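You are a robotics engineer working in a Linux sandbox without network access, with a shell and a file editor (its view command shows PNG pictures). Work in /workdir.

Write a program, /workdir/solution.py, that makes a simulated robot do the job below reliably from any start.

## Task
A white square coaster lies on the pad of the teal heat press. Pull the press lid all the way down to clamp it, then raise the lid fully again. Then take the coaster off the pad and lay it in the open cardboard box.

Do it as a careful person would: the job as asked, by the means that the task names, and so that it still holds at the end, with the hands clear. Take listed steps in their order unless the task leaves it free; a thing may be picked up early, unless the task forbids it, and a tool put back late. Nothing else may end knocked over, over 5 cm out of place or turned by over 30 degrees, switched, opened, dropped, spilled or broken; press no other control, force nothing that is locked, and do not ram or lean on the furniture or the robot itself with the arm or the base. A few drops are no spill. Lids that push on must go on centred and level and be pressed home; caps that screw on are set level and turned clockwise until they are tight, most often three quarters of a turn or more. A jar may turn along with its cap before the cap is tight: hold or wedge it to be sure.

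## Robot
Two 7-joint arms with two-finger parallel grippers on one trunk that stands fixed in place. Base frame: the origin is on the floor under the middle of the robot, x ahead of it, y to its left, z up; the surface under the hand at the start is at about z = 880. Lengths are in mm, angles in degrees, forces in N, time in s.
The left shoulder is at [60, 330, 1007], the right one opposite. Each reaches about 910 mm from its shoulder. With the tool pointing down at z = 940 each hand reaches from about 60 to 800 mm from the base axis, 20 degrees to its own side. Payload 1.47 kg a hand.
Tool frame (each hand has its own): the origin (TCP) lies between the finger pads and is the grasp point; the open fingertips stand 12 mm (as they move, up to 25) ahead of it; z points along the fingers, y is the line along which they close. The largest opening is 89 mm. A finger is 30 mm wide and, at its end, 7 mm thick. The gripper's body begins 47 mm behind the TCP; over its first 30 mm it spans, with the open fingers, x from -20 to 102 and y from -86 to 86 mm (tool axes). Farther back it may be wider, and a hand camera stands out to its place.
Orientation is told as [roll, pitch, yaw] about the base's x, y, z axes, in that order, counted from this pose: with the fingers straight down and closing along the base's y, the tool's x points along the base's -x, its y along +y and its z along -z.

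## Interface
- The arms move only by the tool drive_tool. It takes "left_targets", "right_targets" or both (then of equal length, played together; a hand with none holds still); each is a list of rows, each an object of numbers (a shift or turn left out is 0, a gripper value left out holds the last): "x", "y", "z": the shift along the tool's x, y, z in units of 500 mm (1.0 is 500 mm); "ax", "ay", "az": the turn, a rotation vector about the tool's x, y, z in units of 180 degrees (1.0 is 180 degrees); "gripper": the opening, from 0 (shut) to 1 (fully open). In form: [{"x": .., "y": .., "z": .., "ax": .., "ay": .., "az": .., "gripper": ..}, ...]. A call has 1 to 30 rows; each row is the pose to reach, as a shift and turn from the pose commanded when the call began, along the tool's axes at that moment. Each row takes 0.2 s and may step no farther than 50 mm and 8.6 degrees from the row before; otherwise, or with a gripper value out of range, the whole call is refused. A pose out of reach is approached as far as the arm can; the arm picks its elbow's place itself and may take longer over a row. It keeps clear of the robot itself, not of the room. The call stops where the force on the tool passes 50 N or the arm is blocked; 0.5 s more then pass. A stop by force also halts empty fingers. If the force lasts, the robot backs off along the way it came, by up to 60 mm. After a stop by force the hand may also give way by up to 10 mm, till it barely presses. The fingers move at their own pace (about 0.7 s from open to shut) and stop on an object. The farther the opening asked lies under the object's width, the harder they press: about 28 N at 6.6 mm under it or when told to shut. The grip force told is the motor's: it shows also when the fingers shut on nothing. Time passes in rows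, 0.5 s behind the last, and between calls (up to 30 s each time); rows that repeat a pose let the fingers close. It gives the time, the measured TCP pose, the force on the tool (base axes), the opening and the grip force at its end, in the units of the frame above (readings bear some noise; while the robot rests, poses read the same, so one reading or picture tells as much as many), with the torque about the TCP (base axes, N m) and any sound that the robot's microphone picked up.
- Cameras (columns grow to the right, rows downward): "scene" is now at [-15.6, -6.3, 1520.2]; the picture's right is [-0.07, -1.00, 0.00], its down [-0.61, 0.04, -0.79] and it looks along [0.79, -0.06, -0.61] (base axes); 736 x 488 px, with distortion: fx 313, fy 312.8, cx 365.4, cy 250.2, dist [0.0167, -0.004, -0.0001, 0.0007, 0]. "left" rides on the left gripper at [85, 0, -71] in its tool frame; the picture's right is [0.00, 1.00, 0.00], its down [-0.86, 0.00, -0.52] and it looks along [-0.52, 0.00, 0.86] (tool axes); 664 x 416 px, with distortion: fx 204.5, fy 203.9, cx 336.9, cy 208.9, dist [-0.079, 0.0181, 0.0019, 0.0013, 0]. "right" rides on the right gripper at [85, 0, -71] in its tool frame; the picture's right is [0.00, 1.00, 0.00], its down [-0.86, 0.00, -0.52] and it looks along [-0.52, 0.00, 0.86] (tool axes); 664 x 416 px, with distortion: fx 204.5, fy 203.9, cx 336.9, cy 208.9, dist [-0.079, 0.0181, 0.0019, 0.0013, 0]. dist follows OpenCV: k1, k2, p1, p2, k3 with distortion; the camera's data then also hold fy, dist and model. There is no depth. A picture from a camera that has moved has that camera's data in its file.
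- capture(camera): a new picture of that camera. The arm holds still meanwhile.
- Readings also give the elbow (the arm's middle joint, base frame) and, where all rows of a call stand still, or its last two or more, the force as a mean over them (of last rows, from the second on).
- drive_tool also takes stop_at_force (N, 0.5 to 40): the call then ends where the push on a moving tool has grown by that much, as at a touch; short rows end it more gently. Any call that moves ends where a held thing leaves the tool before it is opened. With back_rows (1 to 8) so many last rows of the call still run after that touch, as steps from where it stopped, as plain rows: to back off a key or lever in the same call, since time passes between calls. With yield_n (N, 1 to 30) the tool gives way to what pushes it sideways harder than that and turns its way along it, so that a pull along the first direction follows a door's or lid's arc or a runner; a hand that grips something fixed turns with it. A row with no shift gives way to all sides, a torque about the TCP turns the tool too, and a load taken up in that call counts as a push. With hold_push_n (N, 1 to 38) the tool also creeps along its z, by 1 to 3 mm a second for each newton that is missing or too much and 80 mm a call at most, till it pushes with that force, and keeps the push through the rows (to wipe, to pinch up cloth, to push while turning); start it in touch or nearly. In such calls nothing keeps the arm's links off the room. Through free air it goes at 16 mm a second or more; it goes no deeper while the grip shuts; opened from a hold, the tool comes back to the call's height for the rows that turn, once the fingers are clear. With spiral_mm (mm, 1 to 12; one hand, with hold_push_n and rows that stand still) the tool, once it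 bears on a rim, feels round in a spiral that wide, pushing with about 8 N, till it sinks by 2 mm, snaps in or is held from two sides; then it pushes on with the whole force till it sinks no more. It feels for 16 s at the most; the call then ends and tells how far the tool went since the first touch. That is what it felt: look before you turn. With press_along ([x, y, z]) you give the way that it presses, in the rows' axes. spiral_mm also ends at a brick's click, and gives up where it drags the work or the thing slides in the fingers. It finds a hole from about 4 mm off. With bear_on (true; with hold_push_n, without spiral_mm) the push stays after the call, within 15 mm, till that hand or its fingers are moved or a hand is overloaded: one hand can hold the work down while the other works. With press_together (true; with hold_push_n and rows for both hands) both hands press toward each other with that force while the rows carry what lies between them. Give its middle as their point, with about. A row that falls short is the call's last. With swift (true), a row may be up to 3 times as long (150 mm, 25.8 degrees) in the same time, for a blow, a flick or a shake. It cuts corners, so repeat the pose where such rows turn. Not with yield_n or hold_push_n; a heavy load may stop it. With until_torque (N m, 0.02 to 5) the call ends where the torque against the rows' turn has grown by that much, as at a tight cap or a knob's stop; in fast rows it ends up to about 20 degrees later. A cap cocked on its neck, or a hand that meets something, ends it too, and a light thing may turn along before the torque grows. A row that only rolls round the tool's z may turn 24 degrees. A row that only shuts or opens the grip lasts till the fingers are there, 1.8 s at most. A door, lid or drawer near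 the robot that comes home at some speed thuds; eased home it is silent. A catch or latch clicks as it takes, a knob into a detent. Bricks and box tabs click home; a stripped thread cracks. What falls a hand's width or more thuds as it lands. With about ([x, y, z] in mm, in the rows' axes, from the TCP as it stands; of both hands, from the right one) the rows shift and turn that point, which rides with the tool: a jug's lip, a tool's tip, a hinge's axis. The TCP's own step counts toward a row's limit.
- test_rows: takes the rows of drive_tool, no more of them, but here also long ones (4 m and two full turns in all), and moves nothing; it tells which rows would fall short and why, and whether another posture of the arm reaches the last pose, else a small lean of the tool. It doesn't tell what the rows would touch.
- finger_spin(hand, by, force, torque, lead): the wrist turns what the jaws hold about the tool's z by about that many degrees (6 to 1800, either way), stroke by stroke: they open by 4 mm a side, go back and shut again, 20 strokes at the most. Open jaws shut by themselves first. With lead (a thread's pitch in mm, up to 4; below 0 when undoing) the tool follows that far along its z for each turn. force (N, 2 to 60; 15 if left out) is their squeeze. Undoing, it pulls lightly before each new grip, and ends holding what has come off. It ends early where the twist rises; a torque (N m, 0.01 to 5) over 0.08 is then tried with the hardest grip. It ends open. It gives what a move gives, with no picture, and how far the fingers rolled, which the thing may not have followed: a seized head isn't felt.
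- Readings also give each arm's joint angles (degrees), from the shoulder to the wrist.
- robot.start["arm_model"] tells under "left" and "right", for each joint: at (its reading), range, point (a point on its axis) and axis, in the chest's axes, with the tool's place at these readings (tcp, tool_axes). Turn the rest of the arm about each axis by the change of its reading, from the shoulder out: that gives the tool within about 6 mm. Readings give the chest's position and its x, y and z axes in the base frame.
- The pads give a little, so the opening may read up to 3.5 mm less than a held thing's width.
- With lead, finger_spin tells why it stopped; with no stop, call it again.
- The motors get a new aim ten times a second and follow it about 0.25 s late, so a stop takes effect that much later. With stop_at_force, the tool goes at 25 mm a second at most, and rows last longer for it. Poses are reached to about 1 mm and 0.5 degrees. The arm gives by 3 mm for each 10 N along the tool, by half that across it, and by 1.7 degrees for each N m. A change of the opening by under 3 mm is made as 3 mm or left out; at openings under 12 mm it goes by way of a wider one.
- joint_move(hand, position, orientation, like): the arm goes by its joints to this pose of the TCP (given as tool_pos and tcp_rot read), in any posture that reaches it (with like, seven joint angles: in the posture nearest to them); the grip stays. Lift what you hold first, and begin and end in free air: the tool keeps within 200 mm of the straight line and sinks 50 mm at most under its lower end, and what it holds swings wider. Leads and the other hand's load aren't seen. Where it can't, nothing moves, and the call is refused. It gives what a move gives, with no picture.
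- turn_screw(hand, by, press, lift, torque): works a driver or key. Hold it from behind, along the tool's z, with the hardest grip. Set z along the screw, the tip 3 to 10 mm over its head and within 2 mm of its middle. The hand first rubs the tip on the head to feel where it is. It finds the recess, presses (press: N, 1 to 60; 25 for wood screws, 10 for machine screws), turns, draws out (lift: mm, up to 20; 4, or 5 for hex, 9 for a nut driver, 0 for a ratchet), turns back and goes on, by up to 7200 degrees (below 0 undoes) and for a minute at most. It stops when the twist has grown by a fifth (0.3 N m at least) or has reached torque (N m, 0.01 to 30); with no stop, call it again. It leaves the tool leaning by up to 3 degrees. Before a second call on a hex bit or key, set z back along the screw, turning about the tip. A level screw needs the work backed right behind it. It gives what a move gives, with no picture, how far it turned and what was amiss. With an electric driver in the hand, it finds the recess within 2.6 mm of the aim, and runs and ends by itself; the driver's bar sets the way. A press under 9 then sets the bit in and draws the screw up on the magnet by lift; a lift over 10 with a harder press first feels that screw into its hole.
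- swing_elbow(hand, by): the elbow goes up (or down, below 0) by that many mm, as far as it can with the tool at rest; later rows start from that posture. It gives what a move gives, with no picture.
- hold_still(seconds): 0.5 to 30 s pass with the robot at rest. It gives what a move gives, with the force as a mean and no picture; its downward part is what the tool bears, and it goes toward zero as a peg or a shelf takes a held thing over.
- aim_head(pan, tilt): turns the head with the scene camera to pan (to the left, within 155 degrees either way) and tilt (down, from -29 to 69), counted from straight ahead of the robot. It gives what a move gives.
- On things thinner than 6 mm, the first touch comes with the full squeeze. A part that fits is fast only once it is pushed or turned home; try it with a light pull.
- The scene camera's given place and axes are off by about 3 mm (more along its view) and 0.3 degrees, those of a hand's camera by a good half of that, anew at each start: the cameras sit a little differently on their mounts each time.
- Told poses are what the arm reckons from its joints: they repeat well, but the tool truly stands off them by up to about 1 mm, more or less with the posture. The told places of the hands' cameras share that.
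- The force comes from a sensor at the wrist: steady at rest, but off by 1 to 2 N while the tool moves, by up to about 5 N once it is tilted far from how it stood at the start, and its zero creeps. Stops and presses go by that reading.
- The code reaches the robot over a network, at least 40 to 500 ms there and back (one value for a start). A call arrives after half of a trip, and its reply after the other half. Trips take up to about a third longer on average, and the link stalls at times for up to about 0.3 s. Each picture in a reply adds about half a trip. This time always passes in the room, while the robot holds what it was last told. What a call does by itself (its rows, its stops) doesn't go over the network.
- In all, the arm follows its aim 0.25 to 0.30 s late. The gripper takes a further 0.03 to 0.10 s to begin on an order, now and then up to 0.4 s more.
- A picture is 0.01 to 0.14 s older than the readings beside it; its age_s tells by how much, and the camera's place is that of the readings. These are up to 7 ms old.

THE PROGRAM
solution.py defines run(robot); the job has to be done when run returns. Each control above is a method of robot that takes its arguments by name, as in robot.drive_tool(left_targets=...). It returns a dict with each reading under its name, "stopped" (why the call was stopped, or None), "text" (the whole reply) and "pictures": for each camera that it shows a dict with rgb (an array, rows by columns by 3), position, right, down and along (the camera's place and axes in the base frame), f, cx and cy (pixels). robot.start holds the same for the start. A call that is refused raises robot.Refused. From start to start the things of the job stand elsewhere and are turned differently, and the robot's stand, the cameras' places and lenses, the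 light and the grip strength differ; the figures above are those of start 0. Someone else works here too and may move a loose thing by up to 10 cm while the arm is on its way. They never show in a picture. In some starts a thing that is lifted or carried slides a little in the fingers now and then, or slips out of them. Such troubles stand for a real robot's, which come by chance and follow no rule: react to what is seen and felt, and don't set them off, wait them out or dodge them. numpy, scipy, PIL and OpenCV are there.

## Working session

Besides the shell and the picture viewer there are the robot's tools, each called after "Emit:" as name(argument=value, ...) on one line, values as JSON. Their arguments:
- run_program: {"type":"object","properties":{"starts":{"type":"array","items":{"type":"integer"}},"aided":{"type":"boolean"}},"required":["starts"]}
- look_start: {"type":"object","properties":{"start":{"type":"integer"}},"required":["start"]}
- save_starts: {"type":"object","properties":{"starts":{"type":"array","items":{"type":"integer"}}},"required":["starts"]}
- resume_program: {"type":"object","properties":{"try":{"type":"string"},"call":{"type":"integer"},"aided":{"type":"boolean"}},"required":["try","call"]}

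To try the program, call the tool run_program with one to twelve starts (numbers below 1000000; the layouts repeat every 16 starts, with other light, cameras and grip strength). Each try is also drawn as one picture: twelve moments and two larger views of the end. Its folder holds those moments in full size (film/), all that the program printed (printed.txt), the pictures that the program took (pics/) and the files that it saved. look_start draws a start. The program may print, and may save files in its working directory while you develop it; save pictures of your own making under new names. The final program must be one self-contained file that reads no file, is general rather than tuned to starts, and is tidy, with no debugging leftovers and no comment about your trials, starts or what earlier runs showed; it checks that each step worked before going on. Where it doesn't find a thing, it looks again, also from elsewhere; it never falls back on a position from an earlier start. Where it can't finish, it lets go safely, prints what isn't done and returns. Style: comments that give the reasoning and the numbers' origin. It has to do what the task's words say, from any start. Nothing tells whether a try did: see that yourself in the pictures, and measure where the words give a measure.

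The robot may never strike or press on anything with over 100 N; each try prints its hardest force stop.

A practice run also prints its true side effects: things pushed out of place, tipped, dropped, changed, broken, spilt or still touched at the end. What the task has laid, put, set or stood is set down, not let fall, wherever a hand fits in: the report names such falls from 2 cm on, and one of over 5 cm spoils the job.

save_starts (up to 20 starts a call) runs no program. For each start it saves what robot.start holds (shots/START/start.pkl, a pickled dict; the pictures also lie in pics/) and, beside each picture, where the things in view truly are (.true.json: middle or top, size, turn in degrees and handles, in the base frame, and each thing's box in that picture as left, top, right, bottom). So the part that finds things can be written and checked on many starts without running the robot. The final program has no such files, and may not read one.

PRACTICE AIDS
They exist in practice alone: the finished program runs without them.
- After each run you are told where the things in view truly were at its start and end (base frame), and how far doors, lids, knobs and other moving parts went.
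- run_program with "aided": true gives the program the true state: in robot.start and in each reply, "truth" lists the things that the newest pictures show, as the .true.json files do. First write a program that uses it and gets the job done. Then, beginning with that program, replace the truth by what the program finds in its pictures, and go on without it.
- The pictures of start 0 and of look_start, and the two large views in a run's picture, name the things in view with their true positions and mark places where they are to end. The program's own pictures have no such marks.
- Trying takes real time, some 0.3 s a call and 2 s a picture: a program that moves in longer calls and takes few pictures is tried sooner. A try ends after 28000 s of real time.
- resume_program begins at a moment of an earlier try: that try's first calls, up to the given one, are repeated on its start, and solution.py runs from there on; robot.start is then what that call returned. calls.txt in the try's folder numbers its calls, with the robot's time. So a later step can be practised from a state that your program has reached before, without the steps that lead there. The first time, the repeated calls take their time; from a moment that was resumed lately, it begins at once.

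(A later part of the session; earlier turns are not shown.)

Emit:
run_program(starts=[400,401,402,403,404,405,406,407], aided=false)

```text
start 400: the program ran to its end; ended at 120 s after 82 calls; force stops 0; side effects: none; picture: runs/036_start400/film.png
truly, at the start (base frame, mm): heat press lid middle [615.0, 170.0, 1148.0], turned to 65.0 degrees (shut 0.0, open 65.0); coaster with transfer middle [540.0, 170.0, 957.0], turned 0.0 degrees; mailer top [415.0, -128.0, 884.0], turned -149.0 degrees; badge press lever middle [424.0, 555.0, 1183.0], turned to -0.0 degrees (shut 0.0, open 70.0); heat press  switch middle [338.0, 280.0, 913.0], turned to -0.0 degrees (shut 0.0, open 38.0); sticker pouch middle [300.0, -370.0, 882.0], turned -91.0 degrees; badge press upper die middle [430.0, 600.0, 1008.0], slid to -0.0 (shut 0.0, open 46.0); impulse sealer bar middle [608.0, -440.0, 997.0], turned to -0.0 degrees (shut 0.0, open 18.0); sticker pouch middle [300.0, -500.0, 882.0], turned -86.0 degrees; open mailer box middle [415.0, -128.0, 905.0], turned -149.0 degrees; impulse sealer timer knob middle [461.0, -550.0, 909.0], turned to 0.0 degrees (shut 0.0, open 270.0); heat press middle [550.0, 170.0, 945.0], turned -90.0 degrees; impulse sealer middle [570.0, -450.0, 922.0], turned -90.0 degrees
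truly, at the end (base frame, mm): heat press lid middle [615.0, 170.0, 1148.0], turned to 64.8 degrees (shut 0.0, open 65.0); coaster with transfer middle [445.0, -107.0, 886.0], turned 31.0 degrees; mailer top [418.0, -126.0, 884.0], turned -149.0 degrees; open mailer box middle [418.0, -126.0, 905.0], turned -149.0 degrees; badge press lever middle [424.0, 555.0, 1183.0], turned to -0.0 degrees (shut 0.0, open 70.0); sticker pouch middle [300.0, -370.0, 882.0], turned -91.0 degrees; heat press middle [550.0, 170.0, 945.0], turned -90.0 degrees; impulse sealer middle [570.0, -450.0, 922.0], turned -90.0 degrees; badge press upper die middle [430.0, 600.0, 1008.0], slid to -0.0 (shut 0.0, open 46.0); sticker pouch middle [300.0, -500.0, 882.0], turned -86.0 degrees; heat press  switch middle [338.0, 280.0, 913.0], turned to -0.0 degrees (shut 0.0, open 38.0); impulse sealer timer knob middle [461.0, -550.0, 909.0], turned to 0.0 degrees (shut 0.0, open 270.0)
truly, parts that move: heat press lid turns from 0 (shut) to 65 (open) degrees: 65 at the start, 0.1 to 65 on the way, 64.8 at the end; badge press lever turns from 0 (shut) to 70 (open) degrees: -0 at the start, -0 to -0 on the way, -0 at the end; heat press  switch turns from 0 (shut) to 38 (open) degrees: -0 at the start, -0 to -0 on the way, -0 at the end; badge press upper die slides from 0 (shut) to 46 (open) mm: -0 at the start, -0 to -0 on the way, -0 at the end; impulse sealer bar turns from 0 (shut) to 18 (open) degrees: -0 at the start, -0 to -0 on the way, -0 at the end; impulse sealer timer knob turns from 0 (shut) to 270 (open) degrees: 0 at the start, 0 to 0 on the way, 0 at the end
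Done: the lid was clamped and raised again, and the coaster lies in the box.

start 401: the program ran to its end; ended at 118 s after 81 calls; force stops 0; side effects: none; picture: runs/036_start401/film.png
truly, at the start (base frame, mm): heat press lid middle [615.0, 170.0, 1148.0], turned to 65.0 degrees (shut 0.0, open 65.0); coaster with transfer middle [540.0, 170.0, 957.0], turned 0.0 degrees; mailer top [321.0, -103.0, 884.0], turned -62.0 degrees; badge press lever middle [424.0, 555.0, 1183.0], turned to -0.0 degrees (shut 0.0, open 70.0); heat press  switch middle [338.0, 280.0, 913.0], turned to -0.0 degrees (shut 0.0, open 38.0); sticker pouch middle [300.0, -370.0, 882.0], turned -91.0 degrees; badge press upper die middle [430.0, 600.0, 1008.0], slid to -0.0 (shut 0.0, open 46.0); impulse sealer bar middle [608.0, -440.0, 997.0], turned to -0.0 degrees (shut 0.0, open 18.0); sticker pouch middle [300.0, -500.0, 882.0], turned -86.0 degrees; open mailer box middle [321.0, -103.0, 905.0], turned -62.0 degrees; impulse sealer timer knob middle [461.0, -550.0, 909.0], turned to 0.0 degrees (shut 0.0, open 270.0); heat press middle [550.0, 170.0, 945.0], turned -90.0 degrees; impulse sealer middle [570.0, -450.0, 922.0], turned -90.0 degrees
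truly, at the end (base frame, mm): heat press lid middle [615.0, 170.0, 1148.0], turned to 64.8 degrees (shut 0.0, open 65.0); coaster with transfer middle [343.0, -89.0, 886.0], turned 28.0 degrees; mailer top [324.0, -101.0, 884.0], turned -62.0 degrees; open mailer box middle [324.0, -101.0, 905.0], turned -62.0 degrees; badge press lever middle [424.0, 555.0, 1183.0], turned to -0.0 degrees (shut 0.0, open 70.0); sticker pouch middle [300.0, -370.0, 882.0], turned -91.0 degrees; heat press middle [550.0, 170.0, 945.0], turned -90.0 degrees; badge press upper die middle [430.0, 600.0, 1008.0], slid to -0.0 (shut 0.0, open 46.0); heat press  switch middle [338.0, 280.0, 913.0], turned to -0.0 degrees (shut 0.0, open 38.0); sticker pouch middle [300.0, -500.0, 882.0], turned -86.0 degrees
truly, parts that move: heat press lid turns from 0 (shut) to 65 (open) degrees: 65 at the start, 0.1 to 65 on the way, 64.8 at the end; badge press lever turns from 0 (shut) to 70 (open) degrees: -0 at the start, -0 to -0 on the way, -0 at the end; heat press  switch turns from 0 (shut) to 38 (open) degrees: -0 at the start, -0 to -0 on the way, -0 at the end; badge press upper die slides from 0 (shut) to 46 (open) mm: -0 at the start, -0 to -0 on the way, -0 at the end; impulse sealer bar turns from 0 (shut) to 18 (open) degrees: -0 at the start, -0 to -0 on the way, -0 at the end; impulse sealer timer knob turns from 0 (shut) to 270 (open) degrees: 0 at the start, 0 to 0 on the way, 0 at the end
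Done: the lid was clamped and raised again, and the coaster lies in the box.

start 402: the program ran to its end; ended at 99 s after 79 calls; force stops 0; side effects: none; picture: runs/036_start402/film.png
truly, at the start (base frame, mm): heat press lid middle [615.0, 220.0, 1148.0], turned to 65.0 degrees (shut 0.0, open 65.0); coaster with transfer middle [540.0, 220.0, 957.0], turned 0.0 degrees; mailer top [544.0, -100.0, 884.0], turned 13.0 degrees; badge press lever middle [424.0, 605.0, 1183.0], turned to -0.0 degrees (shut 0.0, open 70.0); heat press  switch middle [338.0, 330.0, 913.0], turned to -0.0 degrees (shut 0.0, open 38.0); sticker pouch middle [300.0, -320.0, 882.0], turned -91.0 degrees; sticker pouch middle [300.0, -450.0, 882.0], turned -86.0 degrees; impulse sealer bar middle [608.0, -390.0, 997.0], turned to -0.0 degrees (shut 0.0, open 18.0); impulse sealer timer knob middle [461.0, -500.0, 909.0], turned to 0.0 degrees (shut 0.0, open 270.0); heat press middle [550.0, 220.0, 945.0], turned -90.0 degrees; badge press upper die middle [430.0, 650.0, 1008.0], slid to -0.0 (shut 0.0, open 46.0); impulse sealer middle [570.0, -400.0, 922.0], turned -90.0 degrees
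truly, at the end (base frame, mm): heat press lid middle [615.0, 220.0, 1148.0], turned to 64.9 degrees (shut 0.0, open 65.0); coaster with transfer middle [579.0, -89.0, 886.0], turned 13.0 degrees; mailer top [547.0, -99.0, 884.0], turned 13.0 degrees; open mailer box middle [547.0, -99.0, 905.0], turned 13.0 degrees; badge press lever middle [424.0, 605.0, 1183.0], turned to -0.0 degrees (shut 0.0, open 70.0); impulse sealer bar middle [608.0, -390.0, 997.0], turned to -0.0 degrees (shut 0.0, open 18.0); impulse sealer middle [570.0, -400.0, 922.0], turned -90.0 degrees; heat press middle [550.0, 220.0, 945.0], turned -90.0 degrees; sticker pouch middle [300.0, -320.0, 882.0], turned -91.0 degrees; impulse sealer cord middle [787.0, -400.0, 973.0]; badge press upper die middle [430.0, 650.0, 1008.0], slid to -0.0 (shut 0.0, open 46.0); heat press cord middle [808.0, 220.0, 1001.0]; impulse sealer plug middle [821.0, -400.0, 1150.0], turned -90.0 degrees; heat press  switch middle [338.0, 330.0, 913.0], turned to -0.0 degrees (shut 0.0, open 38.0); heat press plug middle [821.0, 220.0, 1150.0], turned -90.0 degrees
truly, parts that move: heat press lid turns from 0 (shut) to 65 (open) degrees: 65 at the start, 0.1 to 65 on the way, 64.9 at the end; badge press lever turns from 0 (shut) to 70 (open) degrees: -0 at the start, -0 to -0 on the way, -0 at the end; heat press  switch turns from 0 (shut) to 38 (open) degrees: -0 at the start, -0 to -0 on the way, -0 at the end; impulse sealer bar turns from 0 (shut) to 18 (open) degrees: -0 at the start, -0 to -0 on the way, -0 at the end; impulse sealer timer knob turns from 0 (shut) to 270 (open) degrees: 0 at the start, 0 to 0 on the way, 0 at the end; badge press upper die slides from 0 (shut) to 46 (open) mm: -0 at the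 start, -0 to -0 on the way, -0 at the end
Done: the lid was clamped and raised again, and the coaster lies in the box.

start 403: the program ran to its end; ended at 110 s after 83 calls; force stops 0; side effects: none; picture: runs/036_start403/film.png
truly, at the start (base frame, mm): heat press lid middle [615.0, 120.0, 1148.0], turned to 65.0 degrees (shut 0.0, open 65.0); coaster with transfer middle [540.0, 120.0, 957.0], turned 0.0 degrees; mailer top [299.0, -204.0, 884.0], turned -137.0 degrees; badge press lever middle [424.0, 505.0, 1183.0], turned to -0.0 degrees (shut 0.0, open 70.0); badge press upper die middle [430.0, 550.0, 1008.0], slid to -0.0 (shut 0.0, open 46.0); heat press  switch middle [338.0, 230.0, 913.0], turned to -0.0 degrees (shut 0.0, open 38.0); open mailer box middle [299.0, -204.0, 905.0], turned -137.0 degrees; sticker pouch middle [300.0, -420.0, 882.0], turned -91.0 degrees; impulse sealer bar middle [608.0, -490.0, 997.0], turned to -0.0 degrees (shut 0.0, open 18.0); sticker pouch middle [300.0, -550.0, 882.0], turned -86.0 degrees; impulse sealer middle [570.0, -500.0, 922.0], turned -90.0 degrees; impulse sealer timer knob middle [461.0, -600.0, 909.0], turned to 0.0 degrees (shut 0.0, open 270.0); heat press middle [550.0, 120.0, 945.0], turned -90.0 degrees
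truly, at the end (base frame, mm): heat press lid middle [615.0, 120.0, 1147.0], turned to 64.8 degrees (shut 0.0, open 65.0); coaster with transfer middle [324.0, -178.0, 886.0], turned 42.0 degrees; mailer top [301.0, -202.0, 884.0], turned -138.0 degrees; open mailer box middle [301.0, -202.0, 905.0], turned -138.0 degrees; badge press lever middle [424.0, 505.0, 1183.0], turned to -0.0 degrees (shut 0.0, open 70.0); sticker pouch middle [300.0, -420.0, 882.0], turned -91.0 degrees; sticker pouch middle [300.0, -550.0, 882.0], turned -86.0 degrees; badge press upper die middle [430.0, 550.0, 1008.0], slid to -0.0 (shut 0.0, open 46.0); impulse sealer middle [570.0, -500.0, 922.0], turned -90.0 degrees; impulse sealer bar middle [608.0, -490.0, 997.0], turned to -0.0 degrees (shut 0.0, open 18.0); heat press middle [550.0, 120.0, 945.0], turned -90.0 degrees; heat press  switch middle [338.0, 230.0, 913.0], turned to -0.0 degrees (shut 0.0, open 38.0)
truly, parts that move: heat press lid turns from 0 (shut) to 65 (open) degrees: 65 at the start, 0.1 to 65 on the way, 64.8 at the end; badge press lever turns from 0 (shut) to 70 (open) degrees: -0 at the start, -0 to -0 on the way, -0 at the end; badge press upper die slides from 0 (shut) to 46 (open) mm: -0 at the start, -0 to -0 on the way, -0 at the end; heat press  switch turns from 0 (shut) to 38 (open) degrees: -0 at the start, -0 to -0 on the way, -0 at the end; impulse sealer bar turns from 0 (shut) to 18 (open) degrees: -0 at the start, -0 to -0 on the way, -0 at the end; impulse sealer timer knob turns from 0 (shut) to 270 (open) degrees: 0 at the start, 0 to 0 on the way, 0 at the end
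Done: the lid was clamped and raised again, and the coaster lies in the box.

start 404: the program ran to its end; ended at 110 s after 80 calls; force stops 0; side effects: none; picture: runs/036_start404/film.png
truly, at the start (base frame, mm): heat press lid middle [615.0, 120.0, 1148.0], turned to 65.0 degrees (shut 0.0, open 65.0); coaster with transfer middle [540.0, 120.0, 957.0], turned 0.0 degrees; mailer top [529.0, -152.0, 884.0], turned -11.0 degrees; badge press lever middle [424.0, 505.0, 1183.0], turned to -0.0 degrees (shut 0.0, open 70.0); badge press upper die middle [430.0, 550.0, 1008.0], slid to -0.0 (shut 0.0, open 46.0); heat press  switch middle [338.0, 230.0, 913.0], turned to -0.0 degrees (shut 0.0, open 38.0); sticker pouch middle [300.0, -420.0, 882.0], turned -91.0 degrees; impulse sealer bar middle [608.0, -490.0, 997.0], turned to -0.0 degrees (shut 0.0, open 18.0); sticker pouch middle [300.0, -550.0, 882.0], turned -86.0 degrees; open mailer box middle [529.0, -152.0, 905.0], turned -11.0 degrees; impulse sealer middle [570.0, -500.0, 922.0], turned -90.0 degrees; impulse sealer timer knob middle [461.0, -600.0, 909.0], turned to 0.0 degrees (shut 0.0, open 270.0); heat press middle [550.0, 120.0, 945.0], turned -90.0 degrees
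truly, at the end (base frame, mm): heat press lid middle [615.0, 120.0, 1148.0], turned to 64.9 degrees (shut 0.0, open 65.0); coaster with transfer middle [565.0, -157.0, 886.0], turned -11.0 degrees; mailer top [532.0, -153.0, 884.0], turned -11.0 degrees; open mailer box middle [532.0, -153.0, 905.0], turned -11.0 degrees; badge press lever middle [424.0, 505.0, 1183.0], turned to -0.0 degrees (shut 0.0, open 70.0); heat press middle [550.0, 120.0, 945.0], turned -90.0 degrees; impulse sealer bar middle [608.0, -490.0, 997.0], turned to -0.0 degrees (shut 0.0, open 18.0); impulse sealer middle [570.0, -500.0, 922.0], turned -90.0 degrees; sticker pouch middle [300.0, -420.0, 882.0], turned -91.0 degrees; heat press cord middle [808.0, 120.0, 1001.0]; badge press upper die middle [430.0, 550.0, 1008.0], slid to -0.0 (shut 0.0, open 46.0); heat press plug middle [821.0, 120.0, 1150.0], turned -90.0 degrees; impulse sealer cord middle [787.0, -500.0, 973.0]; heat press  switch middle [338.0, 230.0, 913.0], turned to -0.0 degrees (shut 0.0, open 38.0)
truly, parts that move: heat press lid turns from 0 (shut) to 65 (open) degrees: 65 at the start, 0.1 to 65 on the way, 64.9 at the end; badge press lever turns from 0 (shut) to 70 (open) degrees: -0 at the start, -0 to -0 on the way, -0 at the end; badge press upper die slides from 0 (shut) to 46 (open) mm: -0 at the start, -0 to -0 on the way, -0 at the end; heat press  switch turns from 0 (shut) to 38 (open) degrees: -0 at the start, -0 to -0 on the way, -0 at the end; impulse sealer bar turns from 0 (shut) to 18 (open) degrees: -0 at the start, -0 to -0 on the way, -0 at the end; impulse sealer timer knob turns from 0 (shut) to 270 (open) degrees: 0 at the start, 0 to 0 on the way, 0 at the end
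Done: the lid was clamped and raised again, and the coaster lies in the box.

start 405: the program ran to its end; ended at 122 s after 82 calls; force stops 0; side effects: none; picture: runs/036_start405/film.png
truly, at the start (base frame, mm): heat press lid middle [615.0, 220.0, 1148.0], turned to 65.0 degrees (shut 0.0, open 65.0); coaster with transfer middle [540.0, 220.0, 957.0], turned 0.0 degrees; mailer top [272.0, -40.0, 884.0], turned -92.0 degrees; badge press lever middle [424.0, 605.0, 1183.0], turned to -0.0 degrees (shut 0.0, open 70.0); heat press  switch middle [338.0, 330.0, 913.0], turned to -0.0 degrees (shut 0.0, open 38.0); sticker pouch middle [300.0, -320.0, 882.0], turned -91.0 degrees; sticker pouch middle [300.0, -450.0, 882.0], turned -86.0 degrees; impulse sealer bar middle [608.0, -390.0, 997.0], turned to -0.0 degrees (shut 0.0, open 18.0); impulse sealer timer knob middle [461.0, -500.0, 909.0], turned to 0.0 degrees (shut 0.0, open 270.0); badge press upper die middle [430.0, 650.0, 1008.0], slid to -0.0 (shut 0.0, open 46.0); heat press middle [550.0, 220.0, 945.0], turned -90.0 degrees; impulse sealer middle [570.0, -400.0, 922.0], turned -90.0 degrees; open mailer box middle [272.0, -40.0, 905.0], turned -92.0 degrees
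truly, at the end (base frame, mm): heat press lid middle [615.0, 220.0, 1147.0], turned to 64.8 degrees (shut 0.0, open 65.0); coaster with transfer middle [301.0, -39.0, 886.0], turned -1.0 degrees; mailer top [278.0, -41.0, 884.0], turned -91.0 degrees; open mailer box middle [278.0, -41.0, 905.0], turned -91.0 degrees; badge press lever middle [424.0, 605.0, 1183.0], turned to -0.0 degrees (shut 0.0, open 70.0); sticker pouch middle [300.0, -320.0, 882.0], turned -91.0 degrees; heat press  switch middle [338.0, 330.0, 913.0], turned to -0.0 degrees (shut 0.0, open 38.0); badge press upper die middle [430.0, 650.0, 1008.0], slid to -0.0 (shut 0.0, open 46.0); heat press middle [550.0, 220.0, 945.0], turned -90.0 degrees; sticker pouch middle [300.0, -450.0, 882.0], turned -86.0 degrees
truly, parts that move: heat press lid turns from 0 (shut) to 65 (open) degrees: 65 at the start, 0.1 to 65 on the way, 64.8 at the end; badge press lever turns from 0 (shut) to 70 (open) degrees: -0 at the start, -0 to -0 on the way, -0 at the end; heat press  switch turns from 0 (shut) to 38 (open) degrees: -0 at the start, -0 to -0 on the way, -0 at the end; impulse sealer bar turns from 0 (shut) to 18 (open) degrees: -0 at the start, -0 to -0 on the way, -0 at the end; impulse sealer timer knob turns from 0 (shut) to 270 (open) degrees: 0 at the start, 0 to 0 on the way, 0 at the end; badge press upper die slides from 0 (shut) to 46 (open) mm: -0 at the start, -0 to -0 on the way, -0 at the end
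Done: the lid was clamped and raised again, and the coaster lies in the box.

start 406: the program ran to its end; ended at 102 s after 82 calls; force stops 0; side effects: none; picture: runs/036_start406/film.png
truly, at the start (base frame, mm): heat press lid middle [665.0, 220.0, 1148.0], turned to 65.0 degrees (shut 0.0, open 65.0); coaster with transfer middle [590.0, 220.0, 957.0], turned 0.0 degrees; mailer top [373.0, -153.0, 884.0], turned 6.0 degrees; badge press lever middle [474.0, 605.0, 1183.0], turned to -0.0 degrees (shut 0.0, open 70.0); heat press  switch middle [388.0, 330.0, 913.0], turned to -0.0 degrees (shut 0.0, open 38.0); sticker pouch middle [350.0, -320.0, 882.0], turned -91.0 degrees; sticker pouch middle [350.0, -450.0, 882.0], turned -86.0 degrees; open mailer box middle [373.0, -153.0, 905.0], turned 6.0 degrees; impulse sealer timer knob middle [511.0, -500.0, 909.0], turned to 0.0 degrees (shut 0.0, open 270.0); impulse sealer bar middle [658.0, -390.0, 997.0], turned to -0.0 degrees (shut 0.0, open 18.0); badge press upper die middle [480.0, 650.0, 1008.0], slid to -0.0 (shut 0.0, open 46.0); heat press middle [600.0, 220.0, 945.0], turned -90.0 degrees; impulse sealer middle [620.0, -400.0, 922.0], turned -90.0 degrees
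truly, at the end (base frame, mm): heat press lid middle [665.0, 220.0, 1148.0], turned to 64.9 degrees (shut 0.0, open 65.0); coaster with transfer middle [408.0, -148.0, 886.0], turned 6.0 degrees; mailer top [375.0, -152.0, 884.0], turned 6.0 degrees; open mailer box middle [375.0, -152.0, 905.0], turned 6.0 degrees; sticker pouch middle [350.0, -320.0, 882.0], turned -91.0 degrees; badge press lever middle [474.0, 605.0, 1183.0], turned to -0.0 degrees (shut 0.0, open 70.0); sticker pouch middle [350.0, -450.0, 882.0], turned -86.0 degrees; impulse sealer bar middle [658.0, -390.0, 997.0], turned to -0.0 degrees (shut 0.0, open 18.0); impulse sealer middle [620.0, -400.0, 922.0], turned -90.0 degrees; impulse sealer timer knob middle [511.0, -500.0, 909.0], turned to 0.0 degrees (shut 0.0, open 270.0); badge press upper die middle [480.0, 650.0, 1008.0], slid to -0.0 (shut 0.0, open 46.0); heat press  switch middle [388.0, 330.0, 913.0], turned to -0.0 degrees (shut 0.0, open 38.0)
truly, parts that move: heat press lid turns from 0 (shut) to 65 (open) degrees: 65 at the start, 0.1 to 65 on the way, 64.9 at the end; badge press lever turns from 0 (shut) to 70 (open) degrees: -0 at the start, -0 to -0 on the way, -0 at the end; heat press  switch turns from 0 (shut) to 38 (open) degrees: -0 at the start, -0 to -0 on the way, -0 at the end; impulse sealer timer knob turns from 0 (shut) to 270 (open) degrees: 0 at the start, 0 to 0 on the way, 0 at the end; impulse sealer bar turns from 0 (shut) to 18 (open) degrees: -0 at the start, -0 to -0 on the way, -0 at the end; badge press upper die slides from 0 (shut) to 46 (open) mm: -0 at the start, -0 to -0 on the way, -0 at the end
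Done: the lid was clamped and raised again, and the coaster lies in the box.

start 407: the program ran to its end; ended at 112 s after 81 calls; force stops 0; side effects: none; picture: runs/036_start407/film.png
truly, at the start (base frame, mm): heat press lid middle [615.0, 170.0, 1148.0], turned to 65.0 degrees (shut 0.0, open 65.0); coaster with transfer middle [540.0, 170.0, 957.0], turned 0.0 degrees; mailer top [501.0, -93.0, 884.0], turned 93.0 degrees; badge press lever middle [424.0, 555.0, 1183.0], turned to -0.0 degrees (shut 0.0, open 70.0); heat press  switch middle [338.0, 280.0, 913.0], turned to -0.0 degrees (shut 0.0, open 38.0); sticker pouch middle [300.0, -370.0, 882.0], turned -91.0 degrees; badge press upper die middle [430.0, 600.0, 1008.0], slid to -0.0 (shut 0.0, open 46.0); impulse sealer bar middle [608.0, -440.0, 997.0], turned to -0.0 degrees (shut 0.0, open 18.0); sticker pouch middle [300.0, -500.0, 882.0], turned -86.0 degrees; impulse sealer timer knob middle [461.0, -550.0, 909.0], turned to 0.0 degrees (shut 0.0, open 270.0); heat press middle [550.0, 170.0, 945.0], turned -90.0 degrees; impulse sealer middle [570.0, -450.0, 922.0], turned -90.0 degrees; open mailer box middle [501.0, -93.0, 905.0], turned 93.0 degrees
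truly, at the end (base frame, mm): heat press lid middle [615.0, 170.0, 1148.0], turned to 64.8 degrees (shut 0.0, open 65.0); coaster with transfer middle [528.0, -88.0, 886.0], turned 3.0 degrees; mailer top [505.0, -93.0, 884.0], turned 93.0 degrees; open mailer box middle [505.0, -93.0, 905.0], turned 93.0 degrees; badge press lever middle [424.0, 555.0, 1183.0], turned to -0.0 degrees (shut 0.0, open 70.0); heat press middle [550.0, 170.0, 945.0], turned -90.0 degrees; impulse sealer bar middle [608.0, -440.0, 997.0], turned to -0.0 degrees (shut 0.0, open 18.0); sticker pouch middle [300.0, -370.0, 882.0], turned -91.0 degrees; impulse sealer middle [570.0, -450.0, 922.0], turned -90.0 degrees; badge press upper die middle [430.0, 600.0, 1008.0], slid to -0.0 (shut 0.0, open 46.0); heat press cord middle [808.0, 170.0, 1001.0]; heat press  switch middle [338.0, 280.0, 913.0], turned to -0.0 degrees (shut 0.0, open 38.0); heat press plug middle [821.0, 170.0, 1150.0], turned -90.0 degrees
truly, parts that move: heat press lid turns from 0 (shut) to 65 (open) degrees: 65 at the start, 0.1 to 65 on the way, 64.8 at the end; badge press lever turns from 0 (shut) to 70 (open) degrees: -0 at the start, -0 to -0 on the way, -0 at the end; heat press  switch turns from 0 (shut) to 38 (open) degrees: -0 at the start, -0 to -0 on the way, -0 at the end; badge press upper die slides from 0 (shut) to 46 (open) mm: -0 at the start, -0 to -0 on the way, -0 at the end; impulse sealer bar turns from 0 (shut) to 18 (open) degrees: -0 at the start, -0 to -0 on the way, -0 at the end; impulse sealer timer knob turns from 0 (shut) to 270 (open) degrees: 0 at the start, 0 to 0 on the way, 0 at the end
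Done: the lid was clamped and raised again, and the coaster lies in the box.
```

```bash
cd /workdir && cmp solution.py dev/good_036_final.py && echo same && wc -l solution.py
```

```text
same
1157 solution.py
```

Emit:
run_program(starts=[408,409,410,411,412,413,414,415], aided=false)

```text
start 408: the program ran to its end; ended at 99 s after 81 calls; force stops 0; side effects: none; picture: runs/037_start408/film.png
truly, at the start (base frame, mm): heat press lid middle [615.0, 120.0, 1148.0], turned to 65.0 degrees (shut 0.0, open 65.0); coaster with transfer middle [540.0, 120.0, 957.0], turned 0.0 degrees; mailer top [500.0, -186.0, 884.0], turned 68.0 degrees; badge press lever middle [424.0, 505.0, 1183.0], turned to -0.0 degrees (shut 0.0, open 70.0); badge press upper die middle [430.0, 550.0, 1008.0], slid to -0.0 (shut 0.0, open 46.0); heat press  switch middle [338.0, 230.0, 913.0], turned to -0.0 degrees (shut 0.0, open 38.0); sticker pouch middle [300.0, -420.0, 882.0], turned -91.0 degrees; impulse sealer bar middle [608.0, -490.0, 997.0], turned to -0.0 degrees (shut 0.0, open 18.0); open mailer box middle [500.0, -186.0, 905.0], turned 68.0 degrees; sticker pouch middle [300.0, -550.0, 882.0], turned -86.0 degrees; impulse sealer middle [570.0, -500.0, 922.0], turned -90.0 degrees; impulse sealer timer knob middle [461.0, -600.0, 909.0], turned to 0.0 degrees (shut 0.0, open 270.0); heat press middle [550.0, 120.0, 945.0], turned -90.0 degrees
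truly, at the end (base frame, mm): heat press lid middle [615.0, 120.0, 1148.0], turned to 64.9 degrees (shut 0.0, open 65.0); coaster with transfer middle [526.0, -194.0, 886.0], turned -22.0 degrees; mailer top [503.0, -188.0, 884.0], turned 68.0 degrees; open mailer box middle [503.0, -188.0, 905.0], turned 68.0 degrees; badge press lever middle [424.0, 505.0, 1183.0], turned to -0.0 degrees (shut 0.0, open 70.0); impulse sealer bar middle [608.0, -490.0, 997.0], turned to -0.0 degrees (shut 0.0, open 18.0); heat press middle [550.0, 120.0, 945.0], turned -90.0 degrees; sticker pouch middle [300.0, -420.0, 882.0], turned -91.0 degrees; impulse sealer middle [570.0, -500.0, 922.0], turned -90.0 degrees; badge press upper die middle [430.0, 550.0, 1008.0], slid to -0.0 (shut 0.0, open 46.0); impulse sealer timer knob middle [461.0, -600.0, 909.0], turned to 0.0 degrees (shut 0.0, open 270.0); heat press  switch middle [338.0, 230.0, 913.0], turned to -0.0 degrees (shut 0.0, open 38.0); impulse sealer cord middle [787.0, -500.0, 973.0]; sticker pouch middle [300.0, -550.0, 882.0], turned -86.0 degrees; heat press cord middle [808.0, 120.0, 1001.0]
truly, parts that move: heat press lid turns from 0 (shut) to 65 (open) degrees: 65 at the start, 0.1 to 65 on the way, 64.9 at the end; badge press lever turns from 0 (shut) to 70 (open) degrees: -0 at the start, -0 to -0 on the way, -0 at the end; badge press upper die slides from 0 (shut) to 46 (open) mm: -0 at the start, -0 to -0 on the way, -0 at the end; heat press  switch turns from 0 (shut) to 38 (open) degrees: -0 at the start, -0 to -0 on the way, -0 at the end; impulse sealer bar turns from 0 (shut) to 18 (open) degrees: -0 at the start, -0 to -0 on the way, -0 at the end; impulse sealer timer knob turns from 0 (shut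) to 270 (open) degrees: 0 at the start, 0 to 0 on the way, 0 at the end
Done: the lid was clamped and raised again, and the coaster lies in the box.

start 409: the program ran to its end; ended at 134 s after 82 calls; force stops 0; side effects: none; picture: runs/037_start409/film.png
truly, at the start (base frame, mm): heat press lid middle [665.0, 170.0, 1148.0], turned to 65.0 degrees (shut 0.0, open 65.0); coaster with transfer middle [590.0, 170.0, 957.0], turned 0.0 degrees; mailer top [355.0, -96.0, 884.0], turned 81.0 degrees; badge press lever middle [474.0, 555.0, 1183.0], turned to -0.0 degrees (shut 0.0, open 70.0); heat press  switch middle [388.0, 280.0, 913.0], turned to -0.0 degrees (shut 0.0, open 38.0); sticker pouch middle [350.0, -370.0, 882.0], turned -91.0 degrees; badge press upper die middle [480.0, 600.0, 1008.0], slid to -0.0 (shut 0.0, open 46.0); sticker pouch middle [350.0, -500.0, 882.0], turned -86.0 degrees; open mailer box middle [355.0, -96.0, 905.0], turned 81.0 degrees; impulse sealer bar middle [658.0, -440.0, 997.0], turned to -0.0 degrees (shut 0.0, open 18.0); impulse sealer timer knob middle [511.0, -550.0, 909.0], turned to 0.0 degrees (shut 0.0, open 270.0); heat press middle [600.0, 170.0, 945.0], turned -90.0 degrees
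truly, at the end (base frame, mm): heat press lid middle [665.0, 170.0, 1147.0], turned to 64.8 degrees (shut 0.0, open 65.0); coaster with transfer middle [382.0, -98.0, 886.0], turned -9.0 degrees; mailer top [359.0, -97.0, 884.0], turned 81.0 degrees; open mailer box middle [359.0, -97.0, 905.0], turned 81.0 degrees; badge press lever middle [474.0, 555.0, 1183.0], turned to -0.0 degrees (shut 0.0, open 70.0); sticker pouch middle [350.0, -370.0, 882.0], turned -91.0 degrees; heat press middle [600.0, 170.0, 945.0], turned -90.0 degrees; badge press upper die middle [480.0, 600.0, 1008.0], slid to -0.0 (shut 0.0, open 46.0); sticker pouch middle [350.0, -500.0, 882.0], turned -86.0 degrees
truly, parts that move: heat press lid turns from 0 (shut) to 65 (open) degrees: 65 at the start, 0.1 to 65 on the way, 64.8 at the end; badge press lever turns from 0 (shut) to 70 (open) degrees: -0 at the start, -0 to -0 on the way, -0 at the end; heat press  switch turns from 0 (shut) to 38 (open) degrees: -0 at the start, -0 to -0 on the way, -0 at the end; badge press upper die slides from 0 (shut) to 46 (open) mm: -0 at the start, -0 to -0 on the way, -0 at the end; impulse sealer bar turns from 0 (shut) to 18 (open) degrees: -0 at the start, -0 to -0 on the way, -0 at the end; impulse sealer timer knob turns from 0 (shut) to 270 (open) degrees: 0 at the start, 0 to 0 on the way, 0 at the end
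Done: the lid was clamped and raised again, and the coaster lies in the box.

start 410: the program ran to its end; ended at 137 s after 82 calls; force stops 0; side effects: none; picture: runs/037_start410/film.png
truly, at the start (base frame, mm): heat press lid middle [665.0, 220.0, 1148.0], turned to 65.0 degrees (shut 0.0, open 65.0); coaster with transfer middle [590.0, 220.0, 957.0], turned 0.0 degrees; mailer top [443.0, -71.0, 884.0], turned 119.0 degrees; badge press lever middle [474.0, 605.0, 1183.0], turned to -0.0 degrees (shut 0.0, open 70.0); heat press  switch middle [388.0, 330.0, 913.0], turned to -0.0 degrees (shut 0.0, open 38.0); sticker pouch middle [350.0, -320.0, 882.0], turned -91.0 degrees; sticker pouch middle [350.0, -450.0, 882.0], turned -86.0 degrees; impulse sealer timer knob middle [511.0, -500.0, 909.0], turned to 0.0 degrees (shut 0.0, open 270.0); impulse sealer bar middle [658.0, -390.0, 997.0], turned to -0.0 degrees (shut 0.0, open 18.0); badge press upper die middle [480.0, 650.0, 1008.0], slid to -0.0 (shut 0.0, open 46.0); heat press middle [600.0, 220.0, 945.0], turned -90.0 degrees; open mailer box middle [443.0, -71.0, 905.0], turned 119.0 degrees; impulse sealer middle [620.0, -400.0, 922.0], turned -90.0 degrees
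truly, at the end (base frame, mm): heat press lid middle [665.0, 220.0, 1147.0], turned to 64.8 degrees (shut 0.0, open 65.0); coaster with transfer middle [467.0, -58.0, 886.0], turned 29.0 degrees; mailer top [447.0, -69.0, 884.0], turned 119.0 degrees; open mailer box middle [447.0, -69.0, 905.0], turned 119.0 degrees; badge press lever middle [474.0, 605.0, 1183.0], turned to -0.0 degrees (shut 0.0, open 70.0); sticker pouch middle [350.0, -320.0, 882.0], turned -91.0 degrees; heat press middle [600.0, 220.0, 945.0], turned -90.0 degrees; impulse sealer bar middle [658.0, -390.0, 997.0], turned to -0.0 degrees (shut 0.0, open 18.0); impulse sealer middle [620.0, -400.0, 922.0], turned -90.0 degrees; sticker pouch middle [350.0, -450.0, 882.0], turned -86.0 degrees; badge press upper die middle [480.0, 650.0, 1008.0], slid to -0.0 (shut 0.0, open 46.0); heat press  switch middle [388.0, 330.0, 913.0], turned to -0.0 degrees (shut 0.0, open 38.0); impulse sealer timer knob middle [511.0, -500.0, 909.0], turned to 0.0 degrees (shut 0.0, open 270.0)
truly, parts that move: heat press lid turns from 0 (shut) to 65 (open) degrees: 65 at the start, 0.1 to 65 on the way, 64.8 at the end; badge press lever turns from 0 (shut) to 70 (open) degrees: -0 at the start, -0 to -0 on the way, -0 at the end; heat press  switch turns from 0 (shut) to 38 (open) degrees: -0 at the start, -0 to -0 on the way, -0 at the end; impulse sealer timer knob turns from 0 (shut) to 270 (open) degrees: 0 at the start, 0 to 0 on the way, 0 at the end; impulse sealer bar turns from 0 (shut) to 18 (open) degrees: -0 at the start, -0 to -0 on the way, -0 at the end; badge press upper die slides from 0 (shut) to 46 (open) mm: -0 at the start, -0 to -0 on the way, -0 at the end
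Done: the lid was clamped and raised again, and the coaster lies in the box.

start 411: the program ran to its end; ended at 106 s after 86 calls; force stops 0; side effects: none; picture: runs/037_start411/film.png
truly, at the start (base frame, mm): heat press lid middle [615.0, 170.0, 1148.0], turned to 65.0 degrees (shut 0.0, open 65.0); coaster with transfer middle [540.0, 170.0, 957.0], turned 0.0 degrees; mailer top [504.0, -107.0, 884.0], turned -141.0 degrees; badge press lever middle [424.0, 555.0, 1183.0], turned to -0.0 degrees (shut 0.0, open 70.0); heat press  switch middle [338.0, 280.0, 913.0], turned to -0.0 degrees (shut 0.0, open 38.0); sticker pouch middle [300.0, -370.0, 882.0], turned -91.0 degrees; badge press upper die middle [430.0, 600.0, 1008.0], slid to -0.0 (shut 0.0, open 46.0); impulse sealer bar middle [608.0, -440.0, 997.0], turned to -0.0 degrees (shut 0.0, open 18.0); sticker pouch middle [300.0, -500.0, 882.0], turned -86.0 degrees; impulse sealer timer knob middle [461.0, -550.0, 909.0], turned to 0.0 degrees (shut 0.0, open 270.0); heat press middle [550.0, 170.0, 945.0], turned -90.0 degrees; impulse sealer middle [570.0, -450.0, 922.0], turned -90.0 degrees; open mailer box middle [504.0, -107.0, 905.0], turned -141.0 degrees
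truly, at the end (base frame, mm): heat press lid middle [615.0, 170.0, 1148.0], turned to 64.8 degrees (shut 0.0, open 65.0); coaster with transfer middle [531.0, -83.0, 886.0], turned 39.0 degrees; mailer top [507.0, -105.0, 884.0], turned -141.0 degrees; open mailer box middle [507.0, -105.0, 905.0], turned -141.0 degrees; badge press lever middle [424.0, 555.0, 1183.0], turned to -0.0 degrees (shut 0.0, open 70.0); heat press middle [550.0, 170.0, 945.0], turned -90.0 degrees; impulse sealer bar middle [608.0, -440.0, 997.0], turned to -0.0 degrees (shut 0.0, open 18.0); sticker pouch middle [300.0, -370.0, 882.0], turned -91.0 degrees; impulse sealer middle [570.0, -450.0, 922.0], turned -90.0 degrees; badge press upper die middle [430.0, 600.0, 1008.0], slid to -0.0 (shut 0.0, open 46.0); heat press cord middle [808.0, 170.0, 1001.0]; heat press plug middle [821.0, 170.0, 1150.0], turned -90.0 degrees; impulse sealer cord middle [787.0, -450.0, 973.0]
truly, parts that move: heat press lid turns from 0 (shut) to 65 (open) degrees: 65 at the start, 0.1 to 65 on the way, 64.8 at the end; badge press lever turns from 0 (shut) to 70 (open) degrees: -0 at the start, -0 to -0 on the way, -0 at the end; heat press  switch turns from 0 (shut) to 38 (open) degrees: -0 at the start, -0 to -0 on the way, -0 at the end; badge press upper die slides from 0 (shut) to 46 (open) mm: -0 at the start, -0 to -0 on the way, -0 at the end; impulse sealer bar turns from 0 (shut) to 18 (open) degrees: -0 at the start, -0 to -0 on the way, -0 at the end; impulse sealer timer knob turns from 0 (shut) to 270 (open) degrees: 0 at the start, 0 to 0 on the way, 0 at the end
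Done: the lid was clamped and raised again, and the coaster lies in the box.

start 412: the program ran to its end; ended at 99 s after 80 calls; force stops 0; side effects: none; picture: runs/037_start412/film.png
truly, at the start (base frame, mm): heat press lid middle [615.0, 120.0, 1148.0], turned to 65.0 degrees (shut 0.0, open 65.0); coaster with transfer middle [540.0, 120.0, 957.0], turned 0.0 degrees; mailer top [592.0, -196.0, 884.0], turned 114.0 degrees; badge press lever middle [424.0, 505.0, 1183.0], turned to -0.0 degrees (shut 0.0, open 70.0); badge press upper die middle [430.0, 550.0, 1008.0], slid to -0.0 (shut 0.0, open 46.0); heat press  switch middle [338.0, 230.0, 913.0], turned to -0.0 degrees (shut 0.0, open 38.0); sticker pouch middle [300.0, -420.0, 882.0], turned -91.0 degrees; impulse sealer bar middle [608.0, -490.0, 997.0], turned to -0.0 degrees (shut 0.0, open 18.0); sticker pouch middle [300.0, -550.0, 882.0], turned -86.0 degrees; impulse sealer middle [570.0, -500.0, 922.0], turned -90.0 degrees; impulse sealer timer knob middle [461.0, -600.0, 909.0], turned to 0.0 degrees (shut 0.0, open 270.0); heat press middle [550.0, 120.0, 945.0], turned -90.0 degrees; open mailer box middle [592.0, -196.0, 905.0], turned 114.0 degrees
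truly, at the end (base frame, mm): heat press lid middle [615.0, 120.0, 1148.0], turned to 64.9 degrees (shut 0.0, open 65.0); coaster with transfer middle [615.0, -183.0, 886.0], turned 24.0 degrees; mailer top [595.0, -195.0, 884.0], turned 114.0 degrees; open mailer box middle [595.0, -195.0, 905.0], turned 114.0 degrees; badge press lever middle [424.0, 505.0, 1183.0], turned to -0.0 degrees (shut 0.0, open 70.0); impulse sealer bar middle [608.0, -490.0, 997.0], turned to -0.0 degrees (shut 0.0, open 18.0); impulse sealer middle [570.0, -500.0, 922.0], turned -90.0 degrees; heat press middle [550.0, 120.0, 945.0], turned -90.0 degrees; impulse sealer cord middle [787.0, -500.0, 973.0]; sticker pouch middle [300.0, -420.0, 882.0], turned -91.0 degrees; heat press cord middle [808.0, 120.0, 1001.0]; badge press upper die middle [430.0, 550.0, 1008.0], slid to -0.0 (shut 0.0, open 46.0); impulse sealer plug middle [821.0, -500.0, 1150.0], turned -90.0 degrees; heat press plug middle [821.0, 120.0, 1150.0], turned -90.0 degrees; heat press  switch middle [338.0, 230.0, 913.0], turned to -0.0 degrees (shut 0.0, open 38.0); impulse sealer timer knob middle [461.0, -600.0, 909.0], turned to 0.0 degrees (shut 0.0, open 270.0)
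truly, parts that move: heat press lid turns from 0 (shut) to 65 (open) degrees: 65 at the start, 0.1 to 65 on the way, 64.9 at the end; badge press lever turns from 0 (shut) to 70 (open) degrees: -0 at the start, -0 to -0 on the way, -0 at the end; badge press upper die slides from 0 (shut) to 46 (open) mm: -0 at the start, -0 to -0 on the way, -0 at the end; heat press  switch turns from 0 (shut) to 38 (open) degrees: -0 at the start, -0 to -0 on the way, -0 at the end; impulse sealer bar turns from 0 (shut) to 18 (open) degrees: -0 at the start, -0 to -0 on the way, -0 at the end; impulse sealer timer knob turns from 0 (shut) to 270 (open) degrees: 0 at the start, 0 to 0 on the way, 0 at the end
Done: the lid was clamped and raised again, and the coaster lies in the box.

start 413: the program ran to its end; ended at 114 s after 89 calls; force stops 0; side effects: none; picture: runs/037_start413/film.png
truly, at the start (base frame, mm): heat press lid middle [615.0, 120.0, 1148.0], turned to 65.0 degrees (shut 0.0, open 65.0); coaster with transfer middle [540.0, 120.0, 957.0], turned 0.0 degrees; mailer top [489.0, -213.0, 884.0], turned -34.0 degrees; badge press lever middle [424.0, 505.0, 1183.0], turned to -0.0 degrees (shut 0.0, open 70.0); badge press upper die middle [430.0, 550.0, 1008.0], slid to -0.0 (shut 0.0, open 46.0); heat press  switch middle [338.0, 230.0, 913.0], turned to -0.0 degrees (shut 0.0, open 38.0); sticker pouch middle [300.0, -420.0, 882.0], turned -91.0 degrees; open mailer box middle [489.0, -213.0, 905.0], turned -34.0 degrees; impulse sealer bar middle [608.0, -490.0, 997.0], turned to -0.0 degrees (shut 0.0, open 18.0); sticker pouch middle [300.0, -550.0, 882.0], turned -86.0 degrees; impulse sealer middle [570.0, -500.0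, 922.0], turned -90.0 degrees; impulse sealer timer knob middle [461.0, -600.0, 909.0], turned to 0.0 degrees (shut 0.0, open 270.0); heat press middle [550.0, 120.0, 945.0], turned -90.0 degrees
truly, at the end (base frame, mm): heat press lid middle [615.0, 120.0, 1148.0], turned to 64.9 degrees (shut 0.0, open 65.0); coaster with transfer middle [521.0, -231.0, 886.0], turned -34.0 degrees; mailer top [491.0, -215.0, 884.0], turned -34.0 degrees; open mailer box middle [491.0, -215.0, 905.0], turned -34.0 degrees; badge press lever middle [424.0, 505.0, 1183.0], turned to -0.0 degrees (shut 0.0, open 70.0); impulse sealer bar middle [608.0, -490.0, 997.0], turned to -0.0 degrees (shut 0.0, open 18.0); sticker pouch middle [300.0, -420.0, 882.0], turned -91.0 degrees; impulse sealer middle [570.0, -500.0, 922.0], turned -90.0 degrees; heat press middle [550.0, 120.0, 945.0], turned -90.0 degrees; badge press upper die middle [430.0, 550.0, 1008.0], slid to -0.0 (shut 0.0, open 46.0); impulse sealer timer knob middle [461.0, -600.0, 909.0], turned to 0.0 degrees (shut 0.0, open 270.0); sticker pouch middle [300.0, -550.0, 882.0], turned -86.0 degrees; impulse sealer cord middle [787.0, -500.0, 973.0]; heat press  switch middle [338.0, 230.0, 913.0], turned to -0.0 degrees (shut 0.0, open 38.0)
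truly, parts that move: heat press lid turns from 0 (shut) to 65 (open) degrees: 65 at the start, 0.1 to 65 on the way, 64.9 at the end; badge press lever turns from 0 (shut) to 70 (open) degrees: -0 at the start, -0 to -0 on the way, -0 at the end; badge press upper die slides from 0 (shut) to 46 (open) mm: -0 at the start, -0 to -0 on the way, -0 at the end; heat press  switch turns from 0 (shut) to 38 (open) degrees: -0 at the start, -0 to -0 on the way, -0 at the end; impulse sealer bar turns from 0 (shut) to 18 (open) degrees: -0 at the start, -0 to -0 on the way, -0 at the end; impulse sealer timer knob turns from 0 (shut) to 270 (open) degrees: 0 at the start, 0 to 0 on the way, 0 at the end
Done: the lid was clamped and raised again, and the coaster lies in the box.

start 414: the program ran to its end; ended at 118 s after 86 calls; force stops 0; side effects: none; picture: runs/037_start414/film.png
truly, at the start (base frame, mm): heat press lid middle [615.0, 170.0, 1148.0], turned to 65.0 degrees (shut 0.0, open 65.0); coaster with transfer middle [540.0, 170.0, 957.0], turned 0.0 degrees; mailer top [331.0, -177.0, 884.0], turned -27.0 degrees; badge press lever middle [424.0, 555.0, 1183.0], turned to -0.0 degrees (shut 0.0, open 70.0); heat press  switch middle [338.0, 280.0, 913.0], turned to -0.0 degrees (shut 0.0, open 38.0); sticker pouch middle [300.0, -370.0, 882.0], turned -91.0 degrees; badge press upper die middle [430.0, 600.0, 1008.0], slid to -0.0 (shut 0.0, open 46.0); open mailer box middle [331.0, -177.0, 905.0], turned -27.0 degrees; impulse sealer bar middle [608.0, -440.0, 997.0], turned to -0.0 degrees (shut 0.0, open 18.0); sticker pouch middle [300.0, -500.0, 882.0], turned -86.0 degrees; impulse sealer timer knob middle [461.0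, -550.0, 909.0], turned to 0.0 degrees (shut 0.0, open 270.0); heat press middle [550.0, 170.0, 945.0], turned -90.0 degrees; impulse sealer middle [570.0, -450.0, 922.0], turned -90.0 degrees
truly, at the end (base frame, mm): heat press lid middle [615.0, 170.0, 1147.0], turned to 64.8 degrees (shut 0.0, open 65.0); coaster with transfer middle [364.0, -192.0, 886.0], turned -27.0 degrees; mailer top [334.0, -178.0, 884.0], turned -27.0 degrees; open mailer box middle [334.0, -178.0, 905.0], turned -27.0 degrees; badge press lever middle [424.0, 555.0, 1183.0], turned to -0.0 degrees (shut 0.0, open 70.0); sticker pouch middle [300.0, -370.0, 882.0], turned -91.0 degrees; sticker pouch middle [300.0, -500.0, 882.0], turned -86.0 degrees; impulse sealer bar middle [608.0, -440.0, 997.0], turned to -0.0 degrees (shut 0.0, open 18.0); impulse sealer middle [570.0, -450.0, 922.0], turned -90.0 degrees; badge press upper die middle [430.0, 600.0, 1008.0], slid to -0.0 (shut 0.0, open 46.0); impulse sealer timer knob middle [461.0, -550.0, 909.0], turned to 0.0 degrees (shut 0.0, open 270.0); heat press middle [550.0, 170.0, 945.0], turned -90.0 degrees; heat press  switch middle [338.0, 280.0, 913.0], turned to -0.0 degrees (shut 0.0, open 38.0)
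truly, parts that move: heat press lid turns from 0 (shut) to 65 (open) degrees: 65 at the start, 0.1 to 65 on the way, 64.8 at the end; badge press lever turns from 0 (shut) to 70 (open) degrees: -0 at the start, -0 to -0 on the way, -0 at the end; heat press  switch turns from 0 (shut) to 38 (open) degrees: -0 at the start, -0 to -0 on the way, -0 at the end; badge press upper die slides from 0 (shut) to 46 (open) mm: -0 at the start, -0 to -0 on the way, -0 at the end; impulse sealer bar turns from 0 (shut) to 18 (open) degrees: -0 at the start, -0 to -0 on the way, -0 at the end; impulse sealer timer knob turns from 0 (shut) to 270 (open) degrees: 0 at the start, 0 to 0 on the way, 0 at the end
Done: the lid was clamped and raised again, and the coaster lies in the box.

start 415: the program ran to its end; ended at 113 s after 81 calls; force stops 0; side effects: none; picture: runs/037_start415/film.png
truly, at the start (base frame, mm): heat press lid middle [615.0, 220.0, 1148.0], turned to 65.0 degrees (shut 0.0, open 65.0); coaster with transfer middle [540.0, 220.0, 957.0], turned 0.0 degrees; mailer top [405.0, -72.0, 884.0], turned -168.0 degrees; badge press lever middle [424.0, 605.0, 1183.0], turned to -0.0 degrees (shut 0.0, open 70.0); heat press  switch middle [338.0, 330.0, 913.0], turned to -0.0 degrees (shut 0.0, open 38.0); sticker pouch middle [300.0, -320.0, 882.0], turned -91.0 degrees; sticker pouch middle [300.0, -450.0, 882.0], turned -86.0 degrees; impulse sealer bar middle [608.0, -390.0, 997.0], turned to -0.0 degrees (shut 0.0, open 18.0); impulse sealer timer knob middle [461.0, -500.0, 909.0], turned to 0.0 degrees (shut 0.0, open 270.0); heat press middle [550.0, 220.0, 945.0], turned -90.0 degrees; badge press upper die middle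 [430.0, 650.0, 1008.0], slid to -0.0 (shut 0.0, open 46.0); impulse sealer middle [570.0, -400.0, 922.0], turned -90.0 degrees; open mailer box middle [405.0, -72.0, 905.0], turned -168.0 degrees
truly, at the end (base frame, mm): heat press lid middle [615.0, 220.0, 1147.0], turned to 64.8 degrees (shut 0.0, open 65.0); coaster with transfer middle [440.0, -63.0, 886.0], turned 12.0 degrees; mailer top [408.0, -71.0, 884.0], turned -168.0 degrees; open mailer box middle [408.0, -71.0, 905.0], turned -168.0 degrees; badge press lever middle [424.0, 605.0, 1183.0], turned to -0.0 degrees (shut 0.0, open 70.0); sticker pouch middle [300.0, -320.0, 882.0], turned -91.0 degrees; heat press middle [550.0, 220.0, 945.0], turned -90.0 degrees; impulse sealer bar middle [608.0, -390.0, 997.0], turned to -0.0 degrees (shut 0.0, open 18.0); impulse sealer middle [570.0, -400.0, 922.0], turned -90.0 degrees; badge press upper die middle [430.0, 650.0, 1008.0], slid to -0.0 (shut 0.0, open 46.0); sticker pouch middle [300.0, -450.0, 882.0], turned -86.0 degrees; heat press  switch middle [338.0, 330.0, 913.0], turned to -0.0 degrees (shut 0.0, open 38.0)
truly, parts that move: heat press lid turns from 0 (shut) to 65 (open) degrees: 65 at the start, 0.1 to 65 on the way, 64.8 at the end; badge press lever turns from 0 (shut) to 70 (open) degrees: -0 at the start, -0 to -0 on the way, -0 at the end; heat press  switch turns from 0 (shut) to 38 (open) degrees: -0 at the start, -0 to -0 on the way, -0 at the end; impulse sealer bar turns from 0 (shut) to 18 (open) degrees: -0 at the start, -0 to -0 on the way, -0 at the end; impulse sealer timer knob turns from 0 (shut) to 270 (open) degrees: 0 at the start, 0 to 0 on the way, 0 at the end; badge press upper die slides from 0 (shut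) to 46 (open) mm: -0 at the start, -0 to -0 on the way, -0 at the end
Done: the lid was clamped and raised again, and the coaster lies in the box.
```

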